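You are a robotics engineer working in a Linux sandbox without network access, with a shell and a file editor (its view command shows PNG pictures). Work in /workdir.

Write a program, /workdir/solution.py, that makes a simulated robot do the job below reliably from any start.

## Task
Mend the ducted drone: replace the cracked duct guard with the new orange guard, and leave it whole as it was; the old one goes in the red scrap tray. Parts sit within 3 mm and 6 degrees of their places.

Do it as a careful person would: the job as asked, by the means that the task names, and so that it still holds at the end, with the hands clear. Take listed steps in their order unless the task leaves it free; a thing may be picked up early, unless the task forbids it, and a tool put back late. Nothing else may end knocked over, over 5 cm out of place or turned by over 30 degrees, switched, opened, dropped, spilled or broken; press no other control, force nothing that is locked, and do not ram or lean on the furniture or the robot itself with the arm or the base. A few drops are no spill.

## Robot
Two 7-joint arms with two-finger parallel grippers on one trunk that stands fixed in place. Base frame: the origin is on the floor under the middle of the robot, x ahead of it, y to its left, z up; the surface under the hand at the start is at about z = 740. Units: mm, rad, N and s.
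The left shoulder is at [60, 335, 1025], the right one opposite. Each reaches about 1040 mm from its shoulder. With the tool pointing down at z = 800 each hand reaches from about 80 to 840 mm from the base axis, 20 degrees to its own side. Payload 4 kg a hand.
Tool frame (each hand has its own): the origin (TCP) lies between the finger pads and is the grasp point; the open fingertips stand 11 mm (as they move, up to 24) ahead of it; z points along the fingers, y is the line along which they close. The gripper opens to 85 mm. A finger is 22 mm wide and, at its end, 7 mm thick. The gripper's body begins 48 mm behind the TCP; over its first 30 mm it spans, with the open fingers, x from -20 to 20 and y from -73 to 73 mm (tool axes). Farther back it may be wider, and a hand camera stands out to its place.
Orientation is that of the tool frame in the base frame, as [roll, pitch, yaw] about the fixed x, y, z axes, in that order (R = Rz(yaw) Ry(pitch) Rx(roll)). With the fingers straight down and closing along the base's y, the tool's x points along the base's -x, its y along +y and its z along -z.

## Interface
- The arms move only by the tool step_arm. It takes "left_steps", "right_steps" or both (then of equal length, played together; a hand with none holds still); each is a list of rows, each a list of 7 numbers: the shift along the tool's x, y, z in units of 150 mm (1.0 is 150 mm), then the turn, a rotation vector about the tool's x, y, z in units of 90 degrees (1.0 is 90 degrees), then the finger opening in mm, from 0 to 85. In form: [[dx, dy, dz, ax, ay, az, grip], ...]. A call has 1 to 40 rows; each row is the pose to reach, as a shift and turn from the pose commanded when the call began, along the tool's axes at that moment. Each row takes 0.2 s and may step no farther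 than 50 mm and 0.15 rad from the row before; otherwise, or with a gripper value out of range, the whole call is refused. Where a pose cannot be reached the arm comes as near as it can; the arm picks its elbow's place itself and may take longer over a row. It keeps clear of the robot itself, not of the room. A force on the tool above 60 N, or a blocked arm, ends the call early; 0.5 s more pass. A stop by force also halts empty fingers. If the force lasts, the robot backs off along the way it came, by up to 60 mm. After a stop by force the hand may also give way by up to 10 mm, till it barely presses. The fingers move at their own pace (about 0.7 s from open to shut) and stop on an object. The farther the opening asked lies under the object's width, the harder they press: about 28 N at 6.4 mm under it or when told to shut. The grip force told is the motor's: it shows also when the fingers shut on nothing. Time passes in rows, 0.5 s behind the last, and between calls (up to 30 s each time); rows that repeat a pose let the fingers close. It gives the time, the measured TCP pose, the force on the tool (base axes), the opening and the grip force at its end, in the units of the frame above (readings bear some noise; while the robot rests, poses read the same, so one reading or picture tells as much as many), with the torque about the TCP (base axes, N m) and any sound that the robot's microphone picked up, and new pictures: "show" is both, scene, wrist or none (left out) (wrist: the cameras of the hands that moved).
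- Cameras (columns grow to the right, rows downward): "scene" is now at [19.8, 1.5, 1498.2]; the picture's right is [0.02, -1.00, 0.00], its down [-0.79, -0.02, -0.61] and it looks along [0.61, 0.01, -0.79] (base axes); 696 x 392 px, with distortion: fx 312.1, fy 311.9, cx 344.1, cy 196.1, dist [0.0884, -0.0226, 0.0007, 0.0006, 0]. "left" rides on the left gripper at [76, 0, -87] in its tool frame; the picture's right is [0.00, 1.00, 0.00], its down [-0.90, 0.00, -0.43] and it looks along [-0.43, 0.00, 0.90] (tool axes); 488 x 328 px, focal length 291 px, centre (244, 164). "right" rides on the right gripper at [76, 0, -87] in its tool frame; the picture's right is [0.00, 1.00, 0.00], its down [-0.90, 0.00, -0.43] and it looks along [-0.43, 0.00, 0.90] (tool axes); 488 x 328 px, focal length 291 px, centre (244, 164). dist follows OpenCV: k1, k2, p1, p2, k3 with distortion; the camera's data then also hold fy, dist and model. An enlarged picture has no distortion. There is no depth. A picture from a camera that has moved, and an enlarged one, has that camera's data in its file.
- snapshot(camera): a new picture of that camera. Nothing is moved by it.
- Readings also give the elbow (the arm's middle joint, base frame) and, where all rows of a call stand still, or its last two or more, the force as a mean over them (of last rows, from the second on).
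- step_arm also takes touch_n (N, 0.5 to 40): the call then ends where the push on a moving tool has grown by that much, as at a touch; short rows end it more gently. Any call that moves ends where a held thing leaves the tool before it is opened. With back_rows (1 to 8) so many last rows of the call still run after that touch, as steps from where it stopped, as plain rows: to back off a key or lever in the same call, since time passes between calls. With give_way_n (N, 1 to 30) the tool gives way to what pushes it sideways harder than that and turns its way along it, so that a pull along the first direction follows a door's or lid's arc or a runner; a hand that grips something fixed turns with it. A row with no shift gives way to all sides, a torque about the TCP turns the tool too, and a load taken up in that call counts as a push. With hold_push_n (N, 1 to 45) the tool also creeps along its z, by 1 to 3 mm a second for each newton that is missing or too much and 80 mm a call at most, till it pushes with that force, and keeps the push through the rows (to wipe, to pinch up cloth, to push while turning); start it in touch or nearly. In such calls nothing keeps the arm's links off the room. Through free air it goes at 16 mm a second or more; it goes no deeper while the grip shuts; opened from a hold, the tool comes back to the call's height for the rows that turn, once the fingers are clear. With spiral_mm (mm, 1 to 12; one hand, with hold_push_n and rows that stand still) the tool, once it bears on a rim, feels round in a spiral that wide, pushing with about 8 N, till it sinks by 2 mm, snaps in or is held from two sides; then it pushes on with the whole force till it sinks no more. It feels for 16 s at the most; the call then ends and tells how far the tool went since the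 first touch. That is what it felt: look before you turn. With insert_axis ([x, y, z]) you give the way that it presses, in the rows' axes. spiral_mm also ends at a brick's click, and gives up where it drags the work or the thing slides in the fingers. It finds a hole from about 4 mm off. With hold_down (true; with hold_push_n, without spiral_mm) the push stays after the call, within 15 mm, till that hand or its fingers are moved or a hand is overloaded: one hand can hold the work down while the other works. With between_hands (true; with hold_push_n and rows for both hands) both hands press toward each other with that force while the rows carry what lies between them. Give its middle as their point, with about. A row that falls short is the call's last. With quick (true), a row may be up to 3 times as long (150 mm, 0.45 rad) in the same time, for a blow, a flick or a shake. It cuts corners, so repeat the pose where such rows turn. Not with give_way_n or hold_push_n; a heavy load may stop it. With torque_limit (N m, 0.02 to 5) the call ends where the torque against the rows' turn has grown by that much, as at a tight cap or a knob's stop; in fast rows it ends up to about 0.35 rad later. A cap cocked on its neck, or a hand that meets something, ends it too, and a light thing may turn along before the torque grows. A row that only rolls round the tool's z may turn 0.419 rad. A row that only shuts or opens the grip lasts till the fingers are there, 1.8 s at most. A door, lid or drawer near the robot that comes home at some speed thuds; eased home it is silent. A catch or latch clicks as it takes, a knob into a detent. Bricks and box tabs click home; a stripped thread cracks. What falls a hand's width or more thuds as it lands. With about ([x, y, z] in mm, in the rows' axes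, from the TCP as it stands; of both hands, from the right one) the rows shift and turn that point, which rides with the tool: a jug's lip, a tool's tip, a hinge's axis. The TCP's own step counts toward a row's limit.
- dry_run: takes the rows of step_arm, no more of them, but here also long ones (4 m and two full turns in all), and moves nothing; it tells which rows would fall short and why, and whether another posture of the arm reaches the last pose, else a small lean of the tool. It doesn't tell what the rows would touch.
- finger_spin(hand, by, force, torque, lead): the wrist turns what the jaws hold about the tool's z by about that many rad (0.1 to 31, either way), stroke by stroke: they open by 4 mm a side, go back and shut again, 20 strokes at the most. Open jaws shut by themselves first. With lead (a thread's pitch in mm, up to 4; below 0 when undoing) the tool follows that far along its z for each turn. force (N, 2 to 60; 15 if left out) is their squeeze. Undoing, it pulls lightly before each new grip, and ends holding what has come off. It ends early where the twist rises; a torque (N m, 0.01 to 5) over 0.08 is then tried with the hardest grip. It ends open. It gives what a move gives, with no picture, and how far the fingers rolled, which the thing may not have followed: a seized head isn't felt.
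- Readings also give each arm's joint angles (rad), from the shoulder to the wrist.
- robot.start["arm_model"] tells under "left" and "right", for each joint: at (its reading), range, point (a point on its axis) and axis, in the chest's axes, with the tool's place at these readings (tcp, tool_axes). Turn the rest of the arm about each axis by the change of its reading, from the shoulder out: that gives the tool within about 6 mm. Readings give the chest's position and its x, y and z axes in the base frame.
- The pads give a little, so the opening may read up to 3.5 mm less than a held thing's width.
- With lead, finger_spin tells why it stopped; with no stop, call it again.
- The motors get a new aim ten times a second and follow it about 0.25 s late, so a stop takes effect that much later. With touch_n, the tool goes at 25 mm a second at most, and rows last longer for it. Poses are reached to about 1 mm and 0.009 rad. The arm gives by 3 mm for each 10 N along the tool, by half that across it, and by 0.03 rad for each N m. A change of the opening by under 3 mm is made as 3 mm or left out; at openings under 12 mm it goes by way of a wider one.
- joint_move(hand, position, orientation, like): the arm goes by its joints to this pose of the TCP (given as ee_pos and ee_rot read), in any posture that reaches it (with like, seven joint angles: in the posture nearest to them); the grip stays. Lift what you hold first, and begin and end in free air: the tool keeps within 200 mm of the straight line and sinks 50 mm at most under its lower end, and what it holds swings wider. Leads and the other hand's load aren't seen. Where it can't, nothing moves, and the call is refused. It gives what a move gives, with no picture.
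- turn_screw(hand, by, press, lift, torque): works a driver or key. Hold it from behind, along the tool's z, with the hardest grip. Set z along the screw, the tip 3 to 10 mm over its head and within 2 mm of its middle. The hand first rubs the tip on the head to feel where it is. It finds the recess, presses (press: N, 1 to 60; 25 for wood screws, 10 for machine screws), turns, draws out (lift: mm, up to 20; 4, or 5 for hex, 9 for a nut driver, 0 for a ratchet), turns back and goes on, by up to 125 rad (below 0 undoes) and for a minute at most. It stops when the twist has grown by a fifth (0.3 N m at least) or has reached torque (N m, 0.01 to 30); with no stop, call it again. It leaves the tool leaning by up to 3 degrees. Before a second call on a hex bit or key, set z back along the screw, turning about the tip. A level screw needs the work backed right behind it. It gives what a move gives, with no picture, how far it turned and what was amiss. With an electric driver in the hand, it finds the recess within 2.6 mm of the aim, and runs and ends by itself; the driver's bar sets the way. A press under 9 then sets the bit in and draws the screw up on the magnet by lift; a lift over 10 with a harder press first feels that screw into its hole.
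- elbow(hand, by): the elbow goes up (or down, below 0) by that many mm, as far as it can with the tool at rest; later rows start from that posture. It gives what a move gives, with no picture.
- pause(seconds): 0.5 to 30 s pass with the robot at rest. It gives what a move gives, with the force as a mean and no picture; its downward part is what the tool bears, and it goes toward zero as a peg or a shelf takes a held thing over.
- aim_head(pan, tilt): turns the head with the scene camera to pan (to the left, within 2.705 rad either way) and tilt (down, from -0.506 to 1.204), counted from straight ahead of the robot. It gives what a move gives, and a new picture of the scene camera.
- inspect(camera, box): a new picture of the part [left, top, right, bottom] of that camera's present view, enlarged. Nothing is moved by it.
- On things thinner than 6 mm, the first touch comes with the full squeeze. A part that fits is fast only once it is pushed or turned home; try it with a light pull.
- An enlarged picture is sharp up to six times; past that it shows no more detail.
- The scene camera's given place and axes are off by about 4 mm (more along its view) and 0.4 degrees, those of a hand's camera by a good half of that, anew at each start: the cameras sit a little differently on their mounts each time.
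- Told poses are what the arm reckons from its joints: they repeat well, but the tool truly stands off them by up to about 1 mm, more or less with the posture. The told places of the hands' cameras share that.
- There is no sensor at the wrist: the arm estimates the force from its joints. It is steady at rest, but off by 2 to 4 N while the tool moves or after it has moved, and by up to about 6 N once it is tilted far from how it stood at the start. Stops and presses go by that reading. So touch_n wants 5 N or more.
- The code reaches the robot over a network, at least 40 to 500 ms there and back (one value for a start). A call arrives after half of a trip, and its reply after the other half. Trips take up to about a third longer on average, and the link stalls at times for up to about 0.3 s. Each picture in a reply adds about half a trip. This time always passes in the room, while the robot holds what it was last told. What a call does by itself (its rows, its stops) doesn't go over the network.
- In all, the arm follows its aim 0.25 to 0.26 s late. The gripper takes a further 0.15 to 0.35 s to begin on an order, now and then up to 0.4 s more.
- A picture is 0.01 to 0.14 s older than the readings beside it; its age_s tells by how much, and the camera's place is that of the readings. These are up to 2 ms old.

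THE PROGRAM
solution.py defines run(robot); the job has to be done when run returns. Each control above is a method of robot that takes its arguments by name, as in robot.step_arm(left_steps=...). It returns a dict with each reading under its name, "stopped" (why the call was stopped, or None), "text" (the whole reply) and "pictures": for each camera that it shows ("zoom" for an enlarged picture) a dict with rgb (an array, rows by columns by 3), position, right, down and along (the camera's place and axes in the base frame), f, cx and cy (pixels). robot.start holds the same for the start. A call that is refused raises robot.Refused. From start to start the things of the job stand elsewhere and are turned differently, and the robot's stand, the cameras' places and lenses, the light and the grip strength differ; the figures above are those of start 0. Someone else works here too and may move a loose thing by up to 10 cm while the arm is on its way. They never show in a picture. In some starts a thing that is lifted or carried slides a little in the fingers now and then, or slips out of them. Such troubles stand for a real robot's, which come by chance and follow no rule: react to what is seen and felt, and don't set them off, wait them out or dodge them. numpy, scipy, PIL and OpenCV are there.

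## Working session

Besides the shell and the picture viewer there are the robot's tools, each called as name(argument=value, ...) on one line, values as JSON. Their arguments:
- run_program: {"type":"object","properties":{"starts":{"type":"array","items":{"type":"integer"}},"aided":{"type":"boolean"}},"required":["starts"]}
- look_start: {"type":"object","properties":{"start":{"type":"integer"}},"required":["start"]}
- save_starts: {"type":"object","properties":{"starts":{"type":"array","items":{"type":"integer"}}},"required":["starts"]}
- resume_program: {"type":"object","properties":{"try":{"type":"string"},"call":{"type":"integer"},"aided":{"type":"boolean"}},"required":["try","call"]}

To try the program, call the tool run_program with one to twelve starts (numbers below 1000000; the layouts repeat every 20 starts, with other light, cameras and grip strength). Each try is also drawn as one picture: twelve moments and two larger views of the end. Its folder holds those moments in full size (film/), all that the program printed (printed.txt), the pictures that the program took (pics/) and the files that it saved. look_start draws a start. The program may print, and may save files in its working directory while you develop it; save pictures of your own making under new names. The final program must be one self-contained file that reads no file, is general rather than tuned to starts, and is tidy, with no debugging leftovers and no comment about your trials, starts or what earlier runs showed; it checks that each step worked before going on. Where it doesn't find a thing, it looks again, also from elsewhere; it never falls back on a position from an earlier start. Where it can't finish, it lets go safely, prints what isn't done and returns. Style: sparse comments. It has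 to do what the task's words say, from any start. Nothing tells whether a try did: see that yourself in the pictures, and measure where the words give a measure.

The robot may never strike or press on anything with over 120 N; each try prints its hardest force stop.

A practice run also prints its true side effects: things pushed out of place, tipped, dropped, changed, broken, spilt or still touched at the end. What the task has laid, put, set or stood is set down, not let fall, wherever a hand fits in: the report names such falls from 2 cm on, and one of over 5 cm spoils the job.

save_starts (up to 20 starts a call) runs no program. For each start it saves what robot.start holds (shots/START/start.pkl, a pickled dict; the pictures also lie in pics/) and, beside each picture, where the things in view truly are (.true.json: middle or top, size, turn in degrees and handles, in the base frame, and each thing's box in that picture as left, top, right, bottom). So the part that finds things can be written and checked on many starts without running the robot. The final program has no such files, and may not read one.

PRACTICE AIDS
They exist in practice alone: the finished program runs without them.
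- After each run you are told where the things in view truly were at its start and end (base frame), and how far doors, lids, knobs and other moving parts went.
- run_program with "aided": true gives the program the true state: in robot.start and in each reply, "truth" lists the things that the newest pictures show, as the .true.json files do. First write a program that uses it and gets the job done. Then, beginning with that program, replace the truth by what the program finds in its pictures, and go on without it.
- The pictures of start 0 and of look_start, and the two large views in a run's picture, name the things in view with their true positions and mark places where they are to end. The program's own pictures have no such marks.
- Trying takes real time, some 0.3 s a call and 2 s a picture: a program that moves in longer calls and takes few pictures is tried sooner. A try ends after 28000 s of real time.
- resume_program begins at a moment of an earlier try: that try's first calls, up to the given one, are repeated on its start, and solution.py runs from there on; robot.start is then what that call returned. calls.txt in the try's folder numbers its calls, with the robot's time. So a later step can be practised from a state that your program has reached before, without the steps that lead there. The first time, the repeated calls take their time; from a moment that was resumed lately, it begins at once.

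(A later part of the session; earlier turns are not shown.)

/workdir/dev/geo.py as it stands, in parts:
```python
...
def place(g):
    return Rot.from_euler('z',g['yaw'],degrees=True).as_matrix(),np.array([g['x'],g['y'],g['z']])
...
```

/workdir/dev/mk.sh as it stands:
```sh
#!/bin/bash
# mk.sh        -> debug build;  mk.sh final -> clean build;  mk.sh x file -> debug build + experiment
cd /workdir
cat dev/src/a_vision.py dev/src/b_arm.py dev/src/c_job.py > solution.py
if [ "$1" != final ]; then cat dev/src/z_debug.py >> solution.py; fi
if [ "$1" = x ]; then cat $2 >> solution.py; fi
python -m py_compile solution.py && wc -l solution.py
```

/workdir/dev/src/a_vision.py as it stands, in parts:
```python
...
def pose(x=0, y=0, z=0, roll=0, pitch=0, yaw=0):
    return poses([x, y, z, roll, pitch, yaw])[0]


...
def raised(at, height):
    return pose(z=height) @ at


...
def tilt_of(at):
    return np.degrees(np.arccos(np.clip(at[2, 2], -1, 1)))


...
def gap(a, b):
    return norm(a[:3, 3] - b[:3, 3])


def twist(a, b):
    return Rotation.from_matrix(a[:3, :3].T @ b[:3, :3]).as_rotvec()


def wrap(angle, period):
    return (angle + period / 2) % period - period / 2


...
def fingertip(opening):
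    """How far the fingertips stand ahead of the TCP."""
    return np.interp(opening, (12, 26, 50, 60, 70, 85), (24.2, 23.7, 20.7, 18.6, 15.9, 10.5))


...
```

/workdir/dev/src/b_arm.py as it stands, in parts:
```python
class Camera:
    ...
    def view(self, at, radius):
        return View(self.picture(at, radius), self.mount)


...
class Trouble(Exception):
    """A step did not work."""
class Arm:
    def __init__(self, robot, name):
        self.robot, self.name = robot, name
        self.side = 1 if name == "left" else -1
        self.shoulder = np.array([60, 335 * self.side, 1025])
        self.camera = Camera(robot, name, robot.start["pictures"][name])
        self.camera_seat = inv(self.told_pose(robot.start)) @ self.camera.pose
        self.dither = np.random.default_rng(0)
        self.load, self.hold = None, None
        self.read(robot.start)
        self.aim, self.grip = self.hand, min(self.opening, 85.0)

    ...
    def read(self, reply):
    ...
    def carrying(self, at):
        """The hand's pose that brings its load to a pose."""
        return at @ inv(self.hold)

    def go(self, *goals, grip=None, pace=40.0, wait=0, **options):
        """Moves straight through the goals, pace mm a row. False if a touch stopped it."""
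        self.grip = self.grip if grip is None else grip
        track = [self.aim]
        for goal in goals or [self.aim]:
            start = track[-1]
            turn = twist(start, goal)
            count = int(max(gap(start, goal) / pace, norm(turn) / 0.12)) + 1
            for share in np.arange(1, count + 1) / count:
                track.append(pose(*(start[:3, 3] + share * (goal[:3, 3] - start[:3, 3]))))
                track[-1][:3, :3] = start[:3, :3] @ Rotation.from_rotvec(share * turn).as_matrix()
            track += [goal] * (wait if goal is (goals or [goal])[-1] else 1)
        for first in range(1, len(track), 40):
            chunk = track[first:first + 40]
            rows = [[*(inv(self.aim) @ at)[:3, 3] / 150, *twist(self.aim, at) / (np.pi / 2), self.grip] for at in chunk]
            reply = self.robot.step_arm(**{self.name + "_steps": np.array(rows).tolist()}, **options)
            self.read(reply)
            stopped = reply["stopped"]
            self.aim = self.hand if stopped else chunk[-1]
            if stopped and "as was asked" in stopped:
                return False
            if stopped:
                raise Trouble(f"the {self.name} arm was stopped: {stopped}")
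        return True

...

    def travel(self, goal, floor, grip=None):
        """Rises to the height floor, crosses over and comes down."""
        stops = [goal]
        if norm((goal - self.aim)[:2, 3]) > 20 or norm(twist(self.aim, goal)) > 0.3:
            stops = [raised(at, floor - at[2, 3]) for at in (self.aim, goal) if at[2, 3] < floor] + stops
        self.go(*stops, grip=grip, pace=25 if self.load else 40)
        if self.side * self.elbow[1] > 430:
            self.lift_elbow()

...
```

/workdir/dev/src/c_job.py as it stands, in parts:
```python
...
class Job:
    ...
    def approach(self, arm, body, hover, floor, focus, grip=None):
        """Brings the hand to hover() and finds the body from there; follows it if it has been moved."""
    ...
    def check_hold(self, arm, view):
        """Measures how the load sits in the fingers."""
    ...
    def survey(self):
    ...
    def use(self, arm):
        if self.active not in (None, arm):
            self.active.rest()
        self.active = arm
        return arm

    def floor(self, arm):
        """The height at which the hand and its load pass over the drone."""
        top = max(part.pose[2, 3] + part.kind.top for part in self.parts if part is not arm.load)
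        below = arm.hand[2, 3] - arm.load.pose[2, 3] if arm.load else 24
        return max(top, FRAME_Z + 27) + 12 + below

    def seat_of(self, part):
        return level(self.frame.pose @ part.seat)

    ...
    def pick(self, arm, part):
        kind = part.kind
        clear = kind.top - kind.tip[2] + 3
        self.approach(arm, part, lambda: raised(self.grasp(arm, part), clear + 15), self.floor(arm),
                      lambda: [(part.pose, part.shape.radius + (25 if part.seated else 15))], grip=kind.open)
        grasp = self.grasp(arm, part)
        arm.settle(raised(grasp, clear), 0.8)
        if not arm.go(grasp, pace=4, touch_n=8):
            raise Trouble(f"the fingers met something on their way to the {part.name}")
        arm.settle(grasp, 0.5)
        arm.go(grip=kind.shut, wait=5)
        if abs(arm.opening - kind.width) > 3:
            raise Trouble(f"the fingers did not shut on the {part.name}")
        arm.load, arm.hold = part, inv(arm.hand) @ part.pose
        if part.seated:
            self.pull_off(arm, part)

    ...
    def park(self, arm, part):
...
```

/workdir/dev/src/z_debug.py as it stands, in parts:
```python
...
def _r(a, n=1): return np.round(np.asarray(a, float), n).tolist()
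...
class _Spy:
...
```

View /workdir/runs/011_start0/film.png

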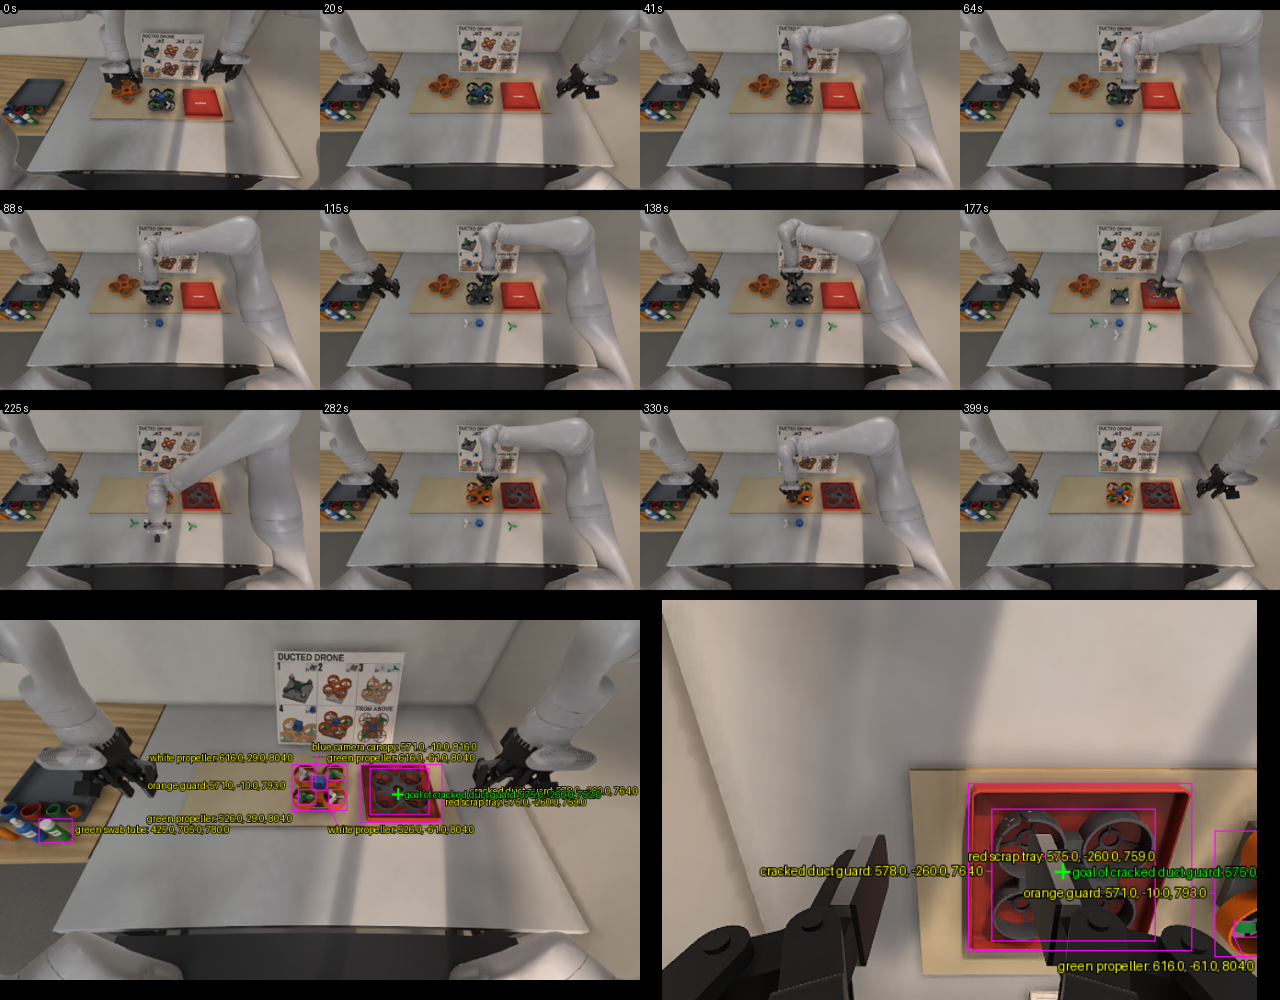

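```bash
cd /workdir; cut -c1-200 runs/011_start0/printed.txt | sed -n '191,400p' | sed 's/ el=\[[^]]*\]//; s/ j7=[0-9.]*//; s/step_ //; s/ step=\[[^]]*\]//' | grep -v "^== let_go"
```

```text
#141 t=216.9 l rows=5 p=[524.6, -10.3, 812.5] F=[-2.8, 0.4, -1.5] op=38.5 gf=0.0 
#142 t=218.2 l rows=3 p=[525.5, -9.8, 846.5] F=[-2.3, -0.2, -4.1] op=38.5 gf=0.1 
#143 t=221.8 l rows=14 p=[399.4, 379.8, 1000.5] F=[-1.8, 2.8, -3.8] op=38.5 gf=0.0 
== pick right white propeller
#144 t=225.3 r rows=14 p=[318.1, 2.8, 797.8] F=[-0.7, 0.1, 0.5] op=25.9 gf=0.0 
   m46 @145 white propeller+0 q=0.87 [318.75, 2.0, 739.96, 29.61, 0.05] TRUE [319.0, -5.0] z=740.0 yaw=-90.0 tilt=0 (0.2s)
#146 t=227.0 r rows=2 p=[318.6, 2.0, 783.1] F=[-0.1, -1.7, 0.7] op=25.9 gf=0.0 
#147 t=228.3 r rows=3 p=[318.7, 2.0, 772.0] F=[0.7, -1.1, -0.2] op=25.9 gf=0.0 
#148 t=229.2 r rows=1 p=[318.6, 1.9, 771.9] F=[0.7, -1.0, -0.1] op=25.9 gf=0.1 
#149 t=231.7 r rows=6 p=[318.7, 2.0, 772.0] F=[0.6, -1.1, -0.2] op=11.9 gf=28.0 
== fit right white propeller
#150 t=236.3 r rows=19 p=[615.7, 35.0, 843.4] F=[1.1, -0.4, 0.5] op=11.9 gf=27.7 
   m47 @152 white propeller+0 q=0.78 [615.54, 34.91, 812.28, 30.21, 0.7] TRUE [616.0, 28.0] z=811.0 yaw=-90.0 tilt=1 (0.1s)
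   m48 @152 drone+1 q=0.75 [570.17, -10.31, 780.98, 0.32, 0.18] TRUE [570.0, -10.0] z=748.0 yaw=-90.0 tilt=0 (0.4s)
   m49 @152 drone+0 q=0.74 [569.87, -10.03, 781.11, 0.1, 0.24] TRUE [570.0, -10.0] z=748.0 yaw=-90.0 tilt=0 (0.2s)
#153 t=238.6 r rows=1 p=[615.0, 35.5, 835.1] F=[1.5, 0.0, 0.8] op=11.9 gf=27.6 
#154 t=239.5 r rows=1 p=[615.0, 35.4, 835.3] F=[1.4, 0.0, 0.6] op=11.9 gf=27.4 
#155 t=240.5 r rows=1 p=[615.7, 34.1, 834.5] F=[1.1, -0.5, -0.2] op=11.9 gf=27.7 
#156 t=241.4 r rows=1 p=[615.7, 35.3, 835.5] F=[1.0, -0.5, 0.3] op=11.9 gf=28.0 
#157 t=242.3 r rows=1 p=[614.6, 35.1, 834.9] F=[0.6, -1.0, 0.3] op=11.9 gf=28.0 
#158 t=243.2 r rows=1 p=[616.1, 35.2, 835.4] F=[1.2, -1.3, 0.6] op=11.9 gf=27.4 
#159 t=244.1 r rows=1 p=[614.8, 35.1, 834.8] F=[0.7, -1.3, 0.0] op=11.9 gf=27.3 
#160 t=245.0 r rows=1 p=[615.9, 35.3, 834.8] F=[0.6, -1.5, 0.1] op=11.9 gf=27.9 
#161 t=246.0 r rows=1 p=[615.1, 33.8, 834.9] F=[1.1, -1.6, 0.3] op=11.9 gf=27.6 
#162 t=247.9 r rows=6 p=[615.0, 34.8, 828.6] F=[0.3, -0.8, 0.4] op=11.9 gf=28.1 
   m50 @163 white propeller+0 q=0.75 [615.0, 34.65, 797.44, 29.73, 0.11] TRUE [615.0, 28.0] z=796.0 yaw=-91.0 tilt=1 (0.1s)
#164 t=251.0 r rows=10 p=[615.3, 35.0, 828.0] F=[-2.3, -2.4, 9.9] op=11.9 gf=27.8 
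#165 t=252.3 r rows=3 p=[615.3, 35.1, 827.9] F=[-3.1, -3.0, 12.6] op=11.9 gf=28.1 
#166 t=253.6 r rows=3 p=[615.4, 35.2, 827.8] F=[-4.0, -3.7, 15.2] op=11.9 gf=28.0 
#167 t=255.5 r rows=6 p=[615.4, 34.9, 828.3] F=[0.1, -0.8, 2.2] op=11.9 gf=28.1 
#168 t=257.8 r rows=5 p=[615.7, 35.1, 827.4] F=[0.5, -0.6, 0.9] op=26.3 gf=0.0 
#169 t=259.1 r rows=3 p=[614.5, 34.4, 853.8] F=[0.6, -1.7, -0.9] op=26.3 gf=0.2 
== pick right green propeller
#170 t=262.0 r rows=10 p=[388.8, 141.8, 797.1] F=[-0.1, -0.3, -1.2] op=26.3 gf=0.0 
   m51 @171 green propeller+0 q=0.85 [389.26, 142.16, 739.66, 30.08, 0.11] TRUE [389.0, 135.0] z=740.0 yaw=-90.0 tilt=0 (0.2s)
#172 t=263.4 r rows=1 p=[389.4, 141.8, 782.4] F=[-0.2, -1.6, 0.1] op=26.3 gf=0.1 
#173 t=264.8 r rows=3 p=[388.7, 141.8, 771.7] F=[-0.3, -0.9, 0.4] op=26.3 gf=0.0 
#174 t=265.6 r rows=1 p=[388.9, 141.9, 772.1] F=[-0.2, -0.9, 0.5] op=26.3 gf=0.0 
#175 t=268.0 r rows=6 p=[388.9, 141.9, 772.2] F=[-0.3, -0.9, 0.7] op=11.9 gf=28.0 
== fit right green propeller
#176 t=272.5 r rows=19 p=[614.3, -55.9, 844.9] F=[0.0, -0.5, -0.3] op=11.9 gf=27.6 
   m52 @178 green propeller+0 q=0.76 [614.27, -56.07, 813.39, 30.23, 0.39] TRUE [614.0, -63.0] z=813.0 yaw=-90.0 tilt=1 (0.1s)
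   m53 @178 drone+2 q=0.69 [570.42, -10.3, 781.28, 0.34, 0.15] TRUE [570.0, -10.0] z=748.0 yaw=-90.0 tilt=0 (0.4s)
   m54 @178 drone+0 q=0.70 [570.18, -10.1, 781.24, 0.12, 0.02] TRUE [570.0, -10.0] z=748.0 yaw=-90.0 tilt=0 (0.2s)
#179 t=274.8 r rows=1 p=[615.2, -55.4, 834.7] F=[1.3, -1.1, -0.2] op=11.9 gf=27.8 
#180 t=275.6 r rows=1 p=[615.2, -55.3, 834.6] F=[1.1, -1.1, -0.2] op=11.9 gf=27.7 
#181 t=276.6 r rows=1 p=[615.4, -55.1, 835.4] F=[1.4, -1.5, -0.7] op=11.9 gf=27.9 
#182 t=278.5 r rows=6 p=[615.7, -55.0, 829.5] F=[1.3, -1.0, -1.0] op=11.9 gf=27.9 
   m55 @183 green propeller+0 q=0.81 [615.46, -55.27, 797.92, 30.3, 0.13] TRUE [615.0, -62.0] z=797.0 yaw=-90.0 tilt=1 (0.1s)
#184 t=281.6 r rows=10 p=[615.6, -54.6, 828.0] F=[-1.6, -2.9, 8.5] op=11.9 gf=27.3 
#185 t=282.9 r rows=3 p=[615.6, -54.4, 828.0] F=[-2.5, -3.5, 11.5] op=11.9 gf=27.8 
#186 t=284.2 r rows=3 p=[615.7, -54.4, 827.9] F=[-3.0, -2.9, 14.2] op=11.9 gf=28.1 
#187 t=285.9 r rows=5 p=[615.7, -54.4, 828.2] F=[0.7, -1.5, 1.7] op=11.9 gf=27.9 
#188 t=288.2 r rows=5 p=[615.5, -54.7, 827.8] F=[1.1, -1.4, -0.8] op=26.3 gf=0.0 
#189 t=289.5 r rows=3 p=[615.2, -55.1, 853.9] F=[1.0, -0.5, -1.4] op=26.3 gf=0.0 
== pick right green propeller
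#190 t=292.2 r rows=10 p=[369.7, -189.4, 799.4] F=[-0.9, -0.7, 0.5] op=26.3 gf=0.0 
   m56 @191 green propeller+0 q=0.80 [369.44, -188.62, 739.49, 30.16, 0.05] TRUE [369.0, -195.0] z=740.0 yaw=-90.0 tilt=0 (0.2s)
#192 t=293.9 r rows=2 p=[369.7, -189.3, 783.5] F=[-0.8, -0.6, -0.2] op=26.3 gf=0.0 
#193 t=294.8 r rows=1 p=[369.9, -189.4, 783.9] F=[-0.9, -0.7, -0.2] op=26.3 gf=0.0 
#194 t=295.7 r rows=1 p=[368.8, -188.6, 782.4] F=[-0.9, -0.7, -0.5] op=26.3 gf=0.1 
#195 t=296.6 r rows=1 p=[369.1, -188.5, 782.6] F=[-1.0, -0.9, -0.5] op=26.3 gf=0.1 
#196 t=297.9 r rows=3 p=[369.2, -188.1, 771.1] F=[-0.7, 0.3, 0.5] op=26.3 gf=0.2 
#197 t=298.8 r rows=1 p=[369.4, -188.1, 771.4] F=[-0.7, 0.2, 0.5] op=26.3 gf=0.0 
#198 t=299.7 r rows=1 p=[369.4, -188.1, 771.4] F=[-0.7, 0.3, 0.6] op=26.3 gf=0.2 
#199 t=300.6 r rows=1 p=[369.4, -188.9, 771.3] F=[-1.6, 0.1, 0.4] op=26.3 gf=0.1 
#200 t=301.5 r rows=1 p=[369.4, -189.0, 771.3] F=[-1.6, 0.0, 0.3] op=26.3 gf=0.2 
#201 t=302.4 r rows=1 p=[369.3, -188.4, 771.2] F=[-1.8, 0.2, 0.3] op=26.3 gf=0.1 
#202 t=304.9 r rows=6 p=[369.3, -188.3, 771.2] F=[-1.7, 0.1, 0.4] op=11.9 gf=27.5 
== fit right green propeller
#203 t=309.2 r rows=18 p=[525.4, 35.1, 845.3] F=[0.5, -0.3, -1.5] op=11.9 gf=28.0 
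   m57 @205 green propeller+0 q=0.80 [525.59, 34.8, 814.01, 30.09, 0.6] TRUE [526.0, 28.0] z=814.0 yaw=-90.0 tilt=0 (0.1s)
   m58 @205 drone+3 q=0.71 [570.42, -9.98, 780.95, 0.44, 0.22] TRUE [570.0, -10.0] z=748.0 yaw=-90.0 tilt=0 (0.3s)
   m59 @205 drone+0 q=0.70 [570.16, -9.74, 781.1, 0.18, 0.15] TRUE [570.0, -10.0] z=748.0 yaw=-90.0 tilt=0 (0.2s)
#206 t=311.4 r rows=1 p=[525.9, 35.3, 835.7] F=[-0.1, -1.0, -1.0] op=11.9 gf=28.1 
#207 t=312.3 r rows=1 p=[524.3, 35.6, 835.0] F=[-0.1, -0.8, -1.2] op=11.9 gf=28.1 
#208 t=313.2 r rows=1 p=[524.4, 35.5, 834.7] F=[0.0, -1.3, -0.8] op=11.9 gf=27.6 
#209 t=314.1 r rows=1 p=[525.1, 35.8, 834.7] F=[0.0, -1.3, -1.4] op=11.9 gf=28.1 
#210 t=315.1 r rows=1 p=[525.3, 35.6, 834.8] F=[0.0, -1.4, -1.5] op=11.9 gf=28.0 
#211 t=316.0 r rows=1 p=[524.2, 35.8, 836.1] F=[1.1, -1.0, -2.4] op=11.9 gf=27.8 
#212 t=316.9 r rows=1 p=[524.9, 35.7, 834.5] F=[0.4, -0.6, -1.9] op=11.9 gf=27.8 
#213 t=317.8 r rows=1 p=[524.8, 35.8, 834.6] F=[0.7, -0.4, -1.6] op=11.9 gf=27.8 
#214 t=318.7 r rows=1 p=[524.6, 35.9, 834.8] F=[1.4, -0.7, -1.4] op=11.9 gf=27.3 
#215 t=320.8 r rows=7 p=[525.4, 35.7, 828.9] F=[0.9, -0.9, -1.3] op=11.9 gf=27.7 
   m60 @216 green propeller+0 q=0.80 [525.21, 35.48, 797.65, 30.17, 0.03] TRUE [525.0, 29.0] z=797.0 yaw=-90.0 tilt=0 (0.1s)
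#217 t=323.9 r rows=10 p=[525.3, 36.0, 827.5] F=[-2.3, -3.8, 10.5] op=11.9 gf=28.0 
#218 t=325.2 r rows=3 p=[525.3, 36.0, 827.5] F=[-2.8, -4.2, 12.1] op=11.9 gf=27.8 
#219 t=326.6 r rows=3 p=[525.4, 36.0, 827.4] F=[-3.6, -5.0, 15.1] op=11.9 gf=28.0 
#220 t=328.3 r rows=5 p=[525.6, 36.0, 827.7] F=[0.1, -1.6, 1.7] op=11.9 gf=28.0 
#221 t=330.2 r rows=5 p=[525.7, 35.9, 826.9] F=[0.5, -0.9, -0.9] op=25.6 gf=0.0 
#222 t=331.5 r rows=3 p=[525.1, 35.7, 853.1] F=[0.8, 0.2, -1.6] op=25.6 gf=0.0 
== pick right white propeller
#223 t=333.6 r rows=7 p=[388.7, 62.3, 797.9] F=[-0.7, -0.5, 0.0] op=25.6 gf=0.0 
   m61 @224 white propeller+0 q=0.89 [389.04, 61.26, 740.1, 29.64, 0.14] TRUE [389.0, 55.0] z=740.0 yaw=-90.0 tilt=0 (0.2s)
#225 t=335.2 r rows=2 p=[389.4, 61.6, 783.1] F=[-0.4, -1.3, 0.6] op=25.6 gf=0.2 
#226 t=336.5 r rows=3 p=[389.1, 61.4, 771.8] F=[0.7, -2.2, 0.8] op=25.6 gf=0.1 
#227 t=337.5 r rows=1 p=[389.4, 61.3, 772.2] F=[0.7, -2.2, 0.8] op=25.6 gf=0.0 
#228 t=340.0 r rows=6 p=[389.4, 61.3, 772.2] F=[0.7, -2.2, 0.9] op=11.9 gf=27.6 
== fit right white propeller
#229 t=343.7 r rows=15 p=[525.4, -54.4, 844.6] F=[0.4, -0.8, 0.0] op=11.9 gf=27.7 
   m62 @231 white propeller+0 q=0.80 [525.32, -55.08, 813.61, 30.22, 0.68] TRUE [525.0, -62.0] z=813.0 yaw=-90.0 tilt=1 (0.1s)
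   m63 @231 drone+4 q=0.67 [570.62, -9.84, 781.38, 0.34, 0.12] TRUE [570.0, -10.0] z=748.0 yaw=-90.0 tilt=0 (0.3s)
   m64 @231 drone+0 q=0.75 [570.31, -9.64, 781.56, 0.06, 0.14] TRUE [570.0, -10.0] z=748.0 yaw=-90.0 tilt=0 (0.2s)
#232 t=345.9 r rows=1 p=[526.0, -54.7, 835.2] F=[0.9, -0.9, -0.1] op=11.9 gf=27.6 
#233 t=347.0 r rows=1 p=[526.1, -54.5, 834.4] F=[0.4, -0.7, -0.2] op=11.9 gf=27.9 
#234 t=347.9 r rows=1 p=[526.2, -53.2, 835.5] F=[0.5, -0.6, -0.8] op=11.9 gf=27.3 
#235 t=348.8 r rows=1 p=[525.8, -54.6, 834.8] F=[0.9, -0.5, -0.9] op=11.9 gf=27.6 
#236 t=349.7 r rows=1 p=[525.5, -54.6, 834.9] F=[0.6, -1.0, -1.0] op=11.9 gf=27.7 
#237 t=350.6 r rows=1 p=[525.8, -54.3, 835.3] F=[0.7, -0.9, -0.9] op=11.9 gf=27.4 
#238 t=351.5 r rows=1 p=[525.5, -54.6, 834.9] F=[0.4, -0.9, -0.9] op=11.9 gf=27.7 
#239 t=352.4 r rows=1 p=[525.8, -53.2, 835.3] F=[0.4, -0.6, -1.3] op=11.9 gf=27.3 
#240 t=353.3 r rows=1 p=[525.4, -54.5, 835.3] F=[-0.1, 0.0, -0.4] op=11.9 gf=28.2 
#241 t=355.2 r rows=6 p=[526.0, -54.6, 828.9] F=[-0.3, 0.1, -0.1] op=11.9 gf=27.2 
   m65 @242 white propeller+0 q=0.74 [525.14, -54.35, 797.39, 30.38, 0.46] TRUE [525.0, -61.0] z=796.0 yaw=-90.0 tilt=1 (0.1s)
#243 t=358.1 r rows=9 p=[526.2, -54.2, 828.3] F=[-3.7, -2.5, 12.0] op=11.9 gf=27.4 
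#244 t=359.5 r rows=3 p=[526.2, -54.2, 828.3] F=[-4.1, -2.8, 13.8] op=11.9 gf=27.1 
#245 t=360.8 r rows=3 p=[526.3, -54.1, 828.2] F=[-4.9, -3.4, 17.0] op=11.9 gf=28.1 
#246 t=362.5 r rows=5 p=[526.3, -54.1, 828.6] F=[-1.0, -0.3, 2.5] op=11.9 gf=27.6 
#247 t=364.6 r rows=5 p=[526.1, -54.2, 827.5] F=[-0.1, 0.2, -0.5] op=26.3 gf=0.0 
#248 t=365.9 r rows=3 p=[526.1, -54.3, 854.3] F=[-0.5, -1.0, -0.4] op=26.3 gf=0.0 
== pick right canopy
#249 t=368.0 r rows=7 p=[388.4, -8.7, 808.4] F=[-0.6, -0.4, 0.3] op=50.4 gf=0.0 
   m66 @250 canopy+0 q=0.79 [388.81, -8.53, 739.21, 0.24, 0.22] TRUE [388.0, -8.0] z=740.0 yaw=-90.0 tilt=0 (0.2s)
#251 t=369.7 r rows=2 p=[388.7, -8.6, 793.6] F=[0.4, -0.4, 0.9] op=50.4 gf=0.1 
#252 t=371.6 r rows=6 p=[388.9, -8.6, 772.0] F=[1.4, -0.6, 0.1] op=50.4 gf=0.0 
#253 t=372.5 r rows=1 p=[389.0, -8.8, 772.1] F=[1.4, -0.6, 0.1] op=50.4 gf=0.0 
#254 t=375.0 r rows=6 p=[389.0, -8.8, 772.2] F=[1.4, -0.7, 0.2] op=29.9 gf=28.4 
== fit right canopy
#255 t=378.8 r rows=15 p=[570.8, -9.9, 852.5] F=[0.3, -2.4, -1.3] op=29.9 gf=27.9 
   m67 @257 canopy+0 q=0.82 [570.33, -9.68, 819.77, 0.28, 0.65] TRUE [570.0, -10.0] z=821.0 yaw=-90.0 tilt=0 (0.1s)
   m68 @257 drone+5 q=0.70 [570.77, -9.64, 780.97, 0.36, 0.13] TRUE [571.0, -9.0] z=748.0 yaw=-90.0 tilt=0 (0.3s)
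   m69 @257 drone+0 q=0.62 [570.44, -9.4, 780.82, 0.08, 0.19] TRUE [571.0, -9.0] z=748.0 yaw=-90.0 tilt=0 (0.2s)
#258 t=381.0 r rows=1 p=[570.4, -9.4, 842.1] F=[0.3, -1.8, -1.4] op=29.9 gf=27.6 
#259 t=381.9 r rows=1 p=[570.4, -9.8, 842.0] F=[0.3, -1.8, -1.4] op=29.9 gf=28.1 
#260 t=384.0 r rows=7 p=[570.9, -9.8, 835.9] F=[-0.5, -1.8, -0.5] op=29.9 gf=27.9 
   m70 @261 canopy+0 q=0.88 [570.64, -10.04, 803.33, 0.02, 0.47] TRUE [570.0, -10.0] z=804.0 yaw=-90.0 tilt=0 (0.1s)
#262 t=387.2 r rows=10 p=[571.4, -9.0, 834.5] F=[-3.4, -4.0, 10.8] op=29.9 gf=27.9 
#263 t=388.5 r rows=3 p=[571.3, -8.8, 834.4] F=[-3.3, -4.2, 12.5] op=29.9 gf=27.8 
#264 t=389.8 r rows=3 p=[571.3, -8.8, 834.3] F=[-3.8, -3.7, 15.3] op=29.9 gf=27.4 
#265 t=391.5 r rows=5 p=[571.3, -9.2, 834.8] F=[-0.3, -0.8, 2.4] op=29.9 gf=27.4 
#266 t=393.6 r rows=5 p=[571.5, -9.6, 834.0] F=[-0.4, -1.1, -0.2] op=50.0 gf=0.0 
#267 t=395.1 r rows=4 p=[570.6, -9.5, 870.3] F=[-0.3, 0.1, -0.5] op=50.0 gf=0.0 
#268 t=398.4 r rows=13 p=[399.1, -380.1, 999.9] F=[-0.3, -1.1, -1.5] op=50.0 gf=0.0 
```

```bash
cd /workdir/dev/src; python - <<'E'
s=open('b_arm.py').read()
a=s.index('    def go(self'); b=s.index('    def travel(self')
s=s[:a]+'''    def go(self, *goals, grip=None, pace=40.0, wait=0, contact=False, **options):
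        """Moves straight through the goals, pace mm a row. False if a touch stopped it."""
        self.grip = self.grip if grip is None else grip
        track = [self.aim]
        for goal in goals or [self.aim]:
            start = track[-1]
            count = int(max(gap(start, goal) / pace, norm(twist(start, goal)) / 0.12)) + 1
            track += [between(start, goal, (k + 1) / count) for k in range(count)] + [goal]
        track = track[1:-1] + track[-1:] * wait
        for first in range(0, len(track), 40):
            chunk = track[first:first + 40]
            rows = [[*(inv(self.aim) @ at)[:3, 3] / 150, *twist(self.aim, at) / (np.pi / 2), self.grip] for at in chunk]
            reply = self.robot.step_arm(**{self.name + "_steps": np.array(rows).tolist()}, **options)
            self.read(reply)
            self.aim = chunk[-1]
            if reply["stopped"]:
                self.aim, self.landings = self.hand, 1
                if "as was asked" in reply["stopped"]:
                    return False
                raise Trouble(f"the {self.name} arm was stopped: {reply['stopped']}")
        if not contact:
            # Rows count from the commanded pose, round which the hand lands with some scatter.
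            self.landings = 1 if gap(self.aim, self.hand) > 2 else min(self.landings + 1, 6)
            self.aim = between(self.aim, self.hand, 1 / self.landings)
        return True

    def settle(self, goal, within):
        """Goes to the goal, and again with a slight lean till the fingertips land that near to their place."""
        tip = pose(z=fingertip(self.opening) + 5)
        self.go(goal, pace=15)
        for _ in range(6):
            error = (self.hand @ tip - goal @ tip)[:3, 3]
            if norm(error[:2]) < within and abs(error[2]) < 1.5 * within:
                return
            self.go(goal @ tip @ pose(0, 0, 0, *self.dither.uniform(-0.15, 0.15, 2)) @ inv(tip))
        if gap(self.hand, goal) > 2.5:
            raise Trouble(f"the {self.name} hand does not reach its place")

    def press(self, force):
        """Pushes straight down and eases off again; tells what was heard."""
        self.go(wait=5, contact=True, hold_push_n=force)
        heard, self.landings = self.heard, 0
        return heard

'''+s[b:]
s=s.replace("self.aim, self.grip = self.hand, min(self.opening, 85.0)","self.aim, self.landings, self.grip = self.hand, 1, min(self.opening, 85.0)")
open('b_arm.py','w').write(s)
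s=open('a_vision.py').read()
s=s.replace('''def wrap(angle''','''def between(a, b, share):
    result = pose(*(a[:3, 3] + share * (b[:3, 3] - a[:3, 3])))
    result[:3, :3] = (Rotation.from_matrix(a[:3, :3]) * Rotation.from_rotvec(share * twist(a, b))).as_matrix()
    return result


def wrap(angle''')
open('a_vision.py','w').write(s)
s=open('c_job.py').read()
s=s.replace("arm.go(grip=kind.shut, wait=5)","arm.go(grip=kind.shut, wait=5, contact=True)")
open('c_job.py','w').write(s)
E
cat > /tmp/x1.py <<'E'
def _pull(self, arm, part):
    for k in range(10):
        arm.go(raised(arm.aim, 1.5), pace=.7, wait=1, contact=True)
        if 'pop' in arm.heard: break
    part.seated=False
    arm.go(raised(arm.aim, 14), pace=4)
Job.pull_off=_pull
def trial(job, arm, part, off):
    kind=part.kind
    job.approach(arm, job.frame, lambda: arm.carrying(raised(job.seat_of(part), kind.entry + 11)), job.floor(arm),
                 lambda: [(job.frame.pose, 90), (raised(job.seat_of(part), 8), 36)])
    seat=pose(*off)@job.seat_of(part); true=job.seat_of(part)
    arm.settle(arm.carrying(raised(seat, kind.entry + 1.5)), 0.35)
    e0=(part.pose-true)[:3,3]; hold=arm.hold
    arm.go(arm.carrying(raised(seat, kind.entry-1)), pace=1, contact=True)
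    e1=(part.pose-true)[:3,3]
    free=arm.go(arm.carrying(raised(seat, 2.5)), pace=1, touch_n=7, contact=True)
    F=arm.force
    job.check_hold(arm, arm.camera.view(part.pose, part.shape.radius + 5))
    print('TRIAL',part.name,off,'before',_r(e0,2),'at',_r(e1,2),'free',free,'F',F,'after',_r((part.pose-true)[:3,3],2),'tilt',_r(tilt_of(part.pose)),'slide',_r((arm.hold-hold)[:3,3]))
    if off[0]==0==off[1]: return
    arm.go(raised(arm.aim, 14), pace=4)
def run(robot):
    robot=_Spy(robot); job=Job(robot); job.survey(); arm=job.use(job.right)
    for part in job.small[:2]:
        job.pick(arm,part)
        for off in [(.9,0),(0,.9),(-1.2,0),(0,-1.2),(1.5,0),(0,1.5),(-1.9,0),(0,-1.9),(0,0)]: trial(job,arm,part,off)
        for f in (14,18,22,26,30):
            arm.go(wait=5, contact=True, hold_push_n=f)
            if 'snap' in arm.heard: break
        print('SNAP at',f,arm.heard)
        job.check_hold(arm, arm.camera.view(part.pose, part.shape.radius + 5))
        arm.go(grip=part.kind.open,wait=4,contact=True); arm.load=None; part.seated=True
        arm.go(raised(arm.aim,45),pace=10)
        job.pick(arm,part); job.park(arm,part)
E
../mk.sh x /tmp/x1.py
```

```text
972 solution.py
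```

run_program(starts=[0], aided=true)

```text
start 0: the program crashed; ended at 173 s after 144 calls; force stops 1, the hardest at 78 N; side effects: d body was pushed out of place; d canopy is still touched; picture: runs/012_start0/film.png
truly, at the start (base frame, mm): orange guard middle [664.0, 227.0, 760.0], turned -121.0 degrees; green propeller middle [615.0, -62.0, 803.0], turned -90.0 degrees; white propeller middle [615.0, 28.0, 803.0], turned -90.0 degrees; green propeller middle [525.0, 28.0, 803.0], turned -90.0 degrees; white propeller middle [525.0, -62.0, 803.0], turned -90.0 degrees; blue camera canopy middle [570.0, -10.0, 815.0], turned -90.0 degrees; cracked duct guard middle [570.0, -10.0, 793.0], turned -90.0 degrees; red scrap tray top [575.0, -260.0, 752.0], turned -90.0 degrees; red scrap tray middle [575.0, -260.0, 759.0], turned -90.0 degrees; ducted drone middle [570.0, -10.0, 778.0], turned -90.0 degrees; beige repair board middle [605.0, -10.0, 744.0], turned -90.0 degrees
truly, at the end (base frame, mm): orange guard middle [664.0, 227.0, 760.0], turned -121.0 degrees; green propeller middle [435.0, -61.0, 795.0], turned -90.0 degrees; white propeller middle [435.0, 29.0, 795.0], turned -90.0 degrees; green propeller middle [345.0, 29.0, 795.0], turned -90.0 degrees; white propeller middle [345.0, -61.0, 795.0], turned -90.0 degrees; blue camera canopy middle [390.0, -9.0, 807.0], turned -90.0 degrees; cracked duct guard middle [390.0, -9.0, 785.0], turned -90.0 degrees; red scrap tray top [575.0, -260.0, 752.0], turned -90.0 degrees; ducted drone middle [390.0, -9.0, 770.0], turned -90.0 degrees; beige repair board middle [605.0, -10.0, 744.0], turned -90.0 degrees; red scrap tray middle [575.0, -260.0, 759.0], turned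 -90.0 degrees; green swab tube middle [425.0, 705.0, 780.0], turned -90.0 degrees
] F=[-0.3, -1.4, -16.0] op=29.9 gf=27.6 el=[395.0, -244.0, 1264.0] j7=2.236 
#140 t=165.5 step_ r rows=4 p=[569.7, -10.0, 842.6] F=[0.0, -1.5, -15.6] op=29.9 gf=27.6 el=[395.0, -244.0, 1265.0] j7=2.236 
#141 t=167.7 step_ r rows=4 p=[569.7, -9.0, 862.3] F=[0.6, 0.7, -15.9] op=29.9 gf=27.7 el=[390.0, -245.0, 1272.0] j7=2.246 
== park right canopy
#142 t=170.8 step_ r rows=12 p=[389.9, -9.0, 820.2] F=[-6.6, -12.4, 29.0] op=29.9 gf=27.1 el=[326.0, -236.0, 1337.0] j7=1.841 
   m58 @143 canopy+0 q=0.89 [388.82, -8.99, 791.44, 0.08, 1.04] step=[1.14, -0.11, -4.15, 0.29, 1.31, -0.24] TRUE [388.0, -9.0] z=793.0 yaw=-90.0 tilt=0 (0.1s)
== set_down right 
#144 t=172.4 step_ r rows=4 p=[391.1, -9.0, 820.0] F=[0.8, -1.8, -10.9] op=29.9 gf=27.9 el=[325.0, -235.0, 1338.0] j7=1.831 stopped in row 3 (right hand): the force on the tool passed 
!! Trouble in set_down : the right arm was stopped: stopped in row 3 (right hand): the force on the tool passed its limit at 78 N (the readings are from after the stop); the commanded pose is now the measured one
!! Trouble in park : the right arm was stopped: stopped in row 3 (right hand): the force on the tool passed its limit at 78 N (the readings are from after the stop); the commanded pose is now the measured one
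Traceback (most recent call last):
  File "solution.py", line 972, in run
    job.pick(arm,part); job.park(arm,part)
                        ~~~~~~~~^^^^^^^^^^
  File "solution.py", line 930, in g
    try: return f(s, *a, **k)
                ~^^^^^^^^^^^^
  File "solution.py", line 831, in park
    self.set_down(arm, target)
    ~~~~~~~~~~~~~^^^^^^^^^^^^^
  File "solution.py", line 930, in g
    try: return f(s, *a, **k)
                ~^^^^^^^^^^^^
  File "solution.py", line 818, in set_down
    arm.settle(arm.carrying(raised(target, 4)), 0.8)
    ~~~~~~~~~~^^^^^^^^^^^^^^^^^^^^^^^^^^^^^^^^^^^^^^
  File "solution.py", line 551, in settle
    self.go(goal, pace=15)
    ~~~~~~~^^^^^^^^^^^^^^^
  File "solution.py", line 541, in go
    raise Trouble(f"the {self.name} arm was stopped: {reply['stopped']}")
<run_path>.Trouble: the right arm was stopped: stopped in row 3 (right hand): the force on the tool passed its limit at 78 N (the readings are from after the stop); the commanded pose is now the measured one
```

```bash
cd /workdir; cat > dev/log.sh <<'E'
#!/bin/bash
cut -c1-260 runs/$1*/printed.txt | sed 's/ el=\[[^]]*\]//; s/ j7=[0-9.]*//; s/step_ //; s/ step=\[[^]]*\]//; s/ ([0-9.]*s)//'
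E
chmod +x dev/log.sh; dev/log.sh 012 | grep -E "TRIAL|SNAP"; dev/log.sh 012 | grep -A12 "== pull_off\|== pick right canopy" | grep "^#" | head -30; dev/log.sh 012 | tail -52 | head -36
```

```text
TRIAL canopy (0.9, 0) before [0.78, 0.23, 8.13] at [0.58, -0.07, 6.13] free True F [ 0.9 -0.2  0.3] after [0.49, -0.11, 3.43] tilt 0.3 slide [0.1, -0.4, -1.0]
TRIAL canopy (0, 0.9) before [-0.14, 0.72, 8.99] at [-0.04, 0.82, 6.29] free True F [ 0.7 -1.9 -0.8] after [-0.06, 0.56, 2.4] tilt 0.6 slide [0.2, 0.0, -0.0]
TRIAL canopy (-1.2, 0) before [-1.41, -0.01, 8.6] at [-1.41, -0.01, 5.8] free True F [-1.5 -1.4  4.2] after [-1.52, -0.23, 6.71] tilt 0.4 slide [0.4, -0.4, -1.2]
TRIAL canopy (0, -1.2) before [0.3, -1.25, 8.56] at [-0.1, -1.26, 6.16] free True F [-0.2  0.7 -0.4] after [0.03, -0.46, 3.69] tilt 0.8 slide [0.2, 0.1, -1.2]
TRIAL canopy (1.5, 0) before [1.75, 0.13, 8.86] at [1.75, 0.43, 6.26] free True F [-2.  -1.6  5.6] after [1.79, 0.23, 6.8] tilt 0.4 slide [0.0, -0.2, -0.6]
TRIAL canopy (0, 1.5) before [0.03, 1.19, 9.02] at [0.03, 1.69, 6.12] free True F [-1.3 -0.2  4.7] after [-0.49, 1.71, 6.67] tilt 1.2 slide [0.6, -0.2, -0.8]
TRIAL canopy (-1.9, 0) before [-2.11, 0.21, 8.14] at [-1.71, 0.31, 6.34] free False F [ 0.8 -2.2 -0.9] after [-2.44, 0.19, 6.73] tilt 0.2 slide [0.7, -0.0, -0.4]
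TRIAL canopy (0, -1.9) before [-0.87, -1.52, 8.58] at [0.23, -1.82, 6.28] free True F [-1.4 -2.2  6.3] after [-0.02, -1.8, 7.37] tilt 0.3 slide [0.2, 0.0, -1.1]
TRIAL canopy (0, 0) before [0.33, -0.18, 8.2] at [0.13, -0.18, 6.0] free True F [-0.1  0.4  0.9] after [-0.22, -0.4, 3.31] tilt 0.3 slide [0.5, -0.7, -1.2]
SNAP at 18 heard: snap
#17 t=29.2 r rows=1 p=[570.3, -9.6, 870.0] F=[0.5, 0.9, 0.2] op=50.0 gf=0.0 
#19 t=30.9 r rows=1 p=[571.1, -9.6, 855.1] F=[1.2, 0.6, -0.2] op=50.4 gf=0.1 
#20 t=31.8 r rows=1 p=[570.6, -9.7, 854.8] F=[1.1, 0.3, -0.3] op=50.4 gf=0.0 
#21 t=33.7 r rows=6 p=[569.8, -9.9, 833.7] F=[1.1, -0.5, -1.5] op=50.0 gf=0.1 
#22 t=34.7 r rows=1 p=[569.9, -9.8, 834.1] F=[1.2, -0.5, -1.4] op=50.0 gf=0.1 
#23 t=37.2 r rows=6 p=[569.8, -9.6, 834.2] F=[1.0, 0.3, -1.4] op=29.9 gf=28.1 
#24 t=38.7 r rows=4 p=[569.8, -9.6, 834.2] F=[1.3, 0.1, -4.0] op=29.9 gf=27.7 
#25 t=40.3 r rows=4 p=[570.3, -9.7, 837.8] F=[1.5, -0.5, -0.8] op=29.9 gf=28.4  heard: pop
#26 t=41.8 r rows=4 p=[569.3, -10.2, 851.4] F=[2.0, -1.4, -1.2] op=29.9 gf=27.7 
#27 t=42.8 r rows=1 p=[569.5, -10.2, 850.8] F=[1.9, -1.3, -1.3] op=29.9 gf=27.8 
#125 t=142.7 r rows=1 p=[571.4, -9.0, 869.6] F=[0.3, -0.5, 0.0] op=50.0 gf=0.1 
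#127 t=144.4 r rows=1 p=[570.6, -9.7, 855.3] F=[0.2, 0.0, -0.7] op=50.0 gf=0.1 
#128 t=146.3 r rows=6 p=[570.1, -9.9, 833.7] F=[-0.4, -0.5, -0.6] op=50.0 gf=0.1 
#129 t=147.2 r rows=1 p=[570.0, -9.9, 833.7] F=[-0.4, -0.4, -0.7] op=50.0 gf=0.1 
#130 t=149.7 r rows=6 p=[570.0, -9.7, 833.8] F=[-0.3, 0.0, -0.4] op=29.9 gf=27.4 
#131 t=151.9 r rows=4 p=[570.0, -9.7, 833.8] F=[0.2, 0.3, -3.9] op=29.9 gf=27.4 
#132 t=153.4 r rows=4 p=[570.1, -9.7, 833.8] F=[0.3, 0.6, -9.8] op=29.9 gf=27.6 
#133 t=154.9 r rows=4 p=[570.1, -9.8, 833.9] F=[0.4, 0.4, -11.8] op=29.9 gf=27.7 
#134 t=156.4 r rows=4 p=[569.7, -9.4, 834.5] F=[0.4, -0.7, -14.5] op=29.9 gf=28.4 
#135 t=157.9 r rows=4 p=[569.8, -10.1, 835.8] F=[0.0, -1.2, -16.4] op=29.9 gf=27.5 
== pick right canopy
#125 t=142.7 r rows=1 p=[571.4, -9.0, 869.6] F=[0.3, -0.5, 0.0] op=50.0 gf=0.1 
   m56 @126 drone+6 q=0.77 [570.31, -9.48, 780.19, 0.14, 0.12] TRUE [570.0, -10.0] z=748.0 yaw=-90.0 tilt=0
   m57 @126 canopy+0 q=0.81 [570.15, -9.53, 800.91, 0.43, 0.17] TRUE [570.0, -10.0] z=801.0 yaw=-90.0 tilt=0
#127 t=144.4 r rows=1 p=[570.6, -9.7, 855.3] F=[0.2, 0.0, -0.7] op=50.0 gf=0.1 
#128 t=146.3 r rows=6 p=[570.1, -9.9, 833.7] F=[-0.4, -0.5, -0.6] op=50.0 gf=0.1 
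#129 t=147.2 r rows=1 p=[570.0, -9.9, 833.7] F=[-0.4, -0.4, -0.7] op=50.0 gf=0.1 
#130 t=149.7 r rows=6 p=[570.0, -9.7, 833.8] F=[-0.3, 0.0, -0.4] op=29.9 gf=27.4 
#131 t=151.9 r rows=4 p=[570.0, -9.7, 833.8] F=[0.2, 0.3, -3.9] op=29.9 gf=27.4 
#132 t=153.4 r rows=4 p=[570.1, -9.7, 833.8] F=[0.3, 0.6, -9.8] op=29.9 gf=27.6 
#133 t=154.9 r rows=4 p=[570.1, -9.8, 833.9] F=[0.4, 0.4, -11.8] op=29.9 gf=27.7 
#134 t=156.4 r rows=4 p=[569.7, -9.4, 834.5] F=[0.4, -0.7, -14.5] op=29.9 gf=28.4 
#135 t=157.9 r rows=4 p=[569.8, -10.1, 835.8] F=[0.0, -1.2, -16.4] op=29.9 gf=27.5 
#136 t=159.4 r rows=4 p=[569.6, -9.6, 837.4] F=[0.3, -0.9, -16.2] op=29.9 gf=27.6 
#137 t=160.9 r rows=4 p=[569.4, -9.8, 838.8] F=[0.0, -1.4, -16.1] op=29.9 gf=28.3 
#138 t=162.5 r rows=4 p=[570.3, -10.2, 840.2] F=[-0.1, -1.5, -16.2] op=29.9 gf=27.6 
#139 t=164.0 r rows=4 p=[570.1, -9.7, 842.2] F=[-0.3, -1.4, -16.0] op=29.9 gf=27.6 
#140 t=165.5 r rows=4 p=[569.7, -10.0, 842.6] F=[0.0, -1.5, -15.6] op=29.9 gf=27.6 
#141 t=167.7 r rows=4 p=[569.7, -9.0, 862.3] F=[0.6, 0.7, -15.9] op=29.9 gf=27.7 
== park right canopy
#142 t=170.8 r rows=12 p=[389.9, -9.0, 820.2] F=[-6.6, -12.4, 29.0] op=29.9 gf=27.1 
   m58 @143 canopy+0 q=0.89 [388.82, -8.99, 791.44, 0.08, 1.04] TRUE [388.0, -9.0] z=793.0 yaw=-90.0 tilt=0
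== set_down right 
#144 t=172.4 r rows=4 p=[391.1, -9.0, 820.0] F=[0.8, -1.8, -10.9] op=29.9 gf=27.9 stopped in row 3 (right hand): the force on the tool passed 
!! Trouble in set_down : the right arm was stopped: stopped in row 3 (right hand): the force on the tool passed its limit at 78 N (the readings are from after the stop); the commanded pose is now the measured one
!! Trouble in park : the right arm was stopped: stopped in row 3 (right hand): the force on the tool passed its limit at 78 N (the readings are from after the stop); the commanded pose is now the measured one
Traceback (most recent call last):
  File "solution.py", line 972, in run
    job.pick(arm,part); job.park(arm,part)
                        ~~~~~~~~^^^^^^^^^^
  File "solution.py", line 930, in g
    try: return f(s, *a, **k)
```

```bash
cd /workdir; python - <<'E'
s=open('/tmp/x1.py').read()
s=s.replace("    for part in job.small[:2]:\n","    job.pick(arm,job.small[0]); job.park(arm,job.small[0])\n    for part in job.small[1:2]:\n")
s=s.replace("        job.pick(arm,part); job.park(arm,part)\n","")
s=s.replace("[(.9,0),(0,.9),(-1.2,0),(0,-1.2),(1.5,0),(0,1.5),(-1.9,0),(0,-1.9),(0,0)]","[(.8,0),(0,.8),(-.8,0),(0,-.8),(1.1,0),(0,1.1),(-1.1,0),(0,-1.1),(1.5,0),(0,1.5),(-1.5,0),(0,-1.5),(2.2,0),(0,2.2),(0,0)]")
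open('/tmp/x1.py','w').write(s)
E
dev/mk.sh x /tmp/x1.py
```

```text
972 solution.py
```

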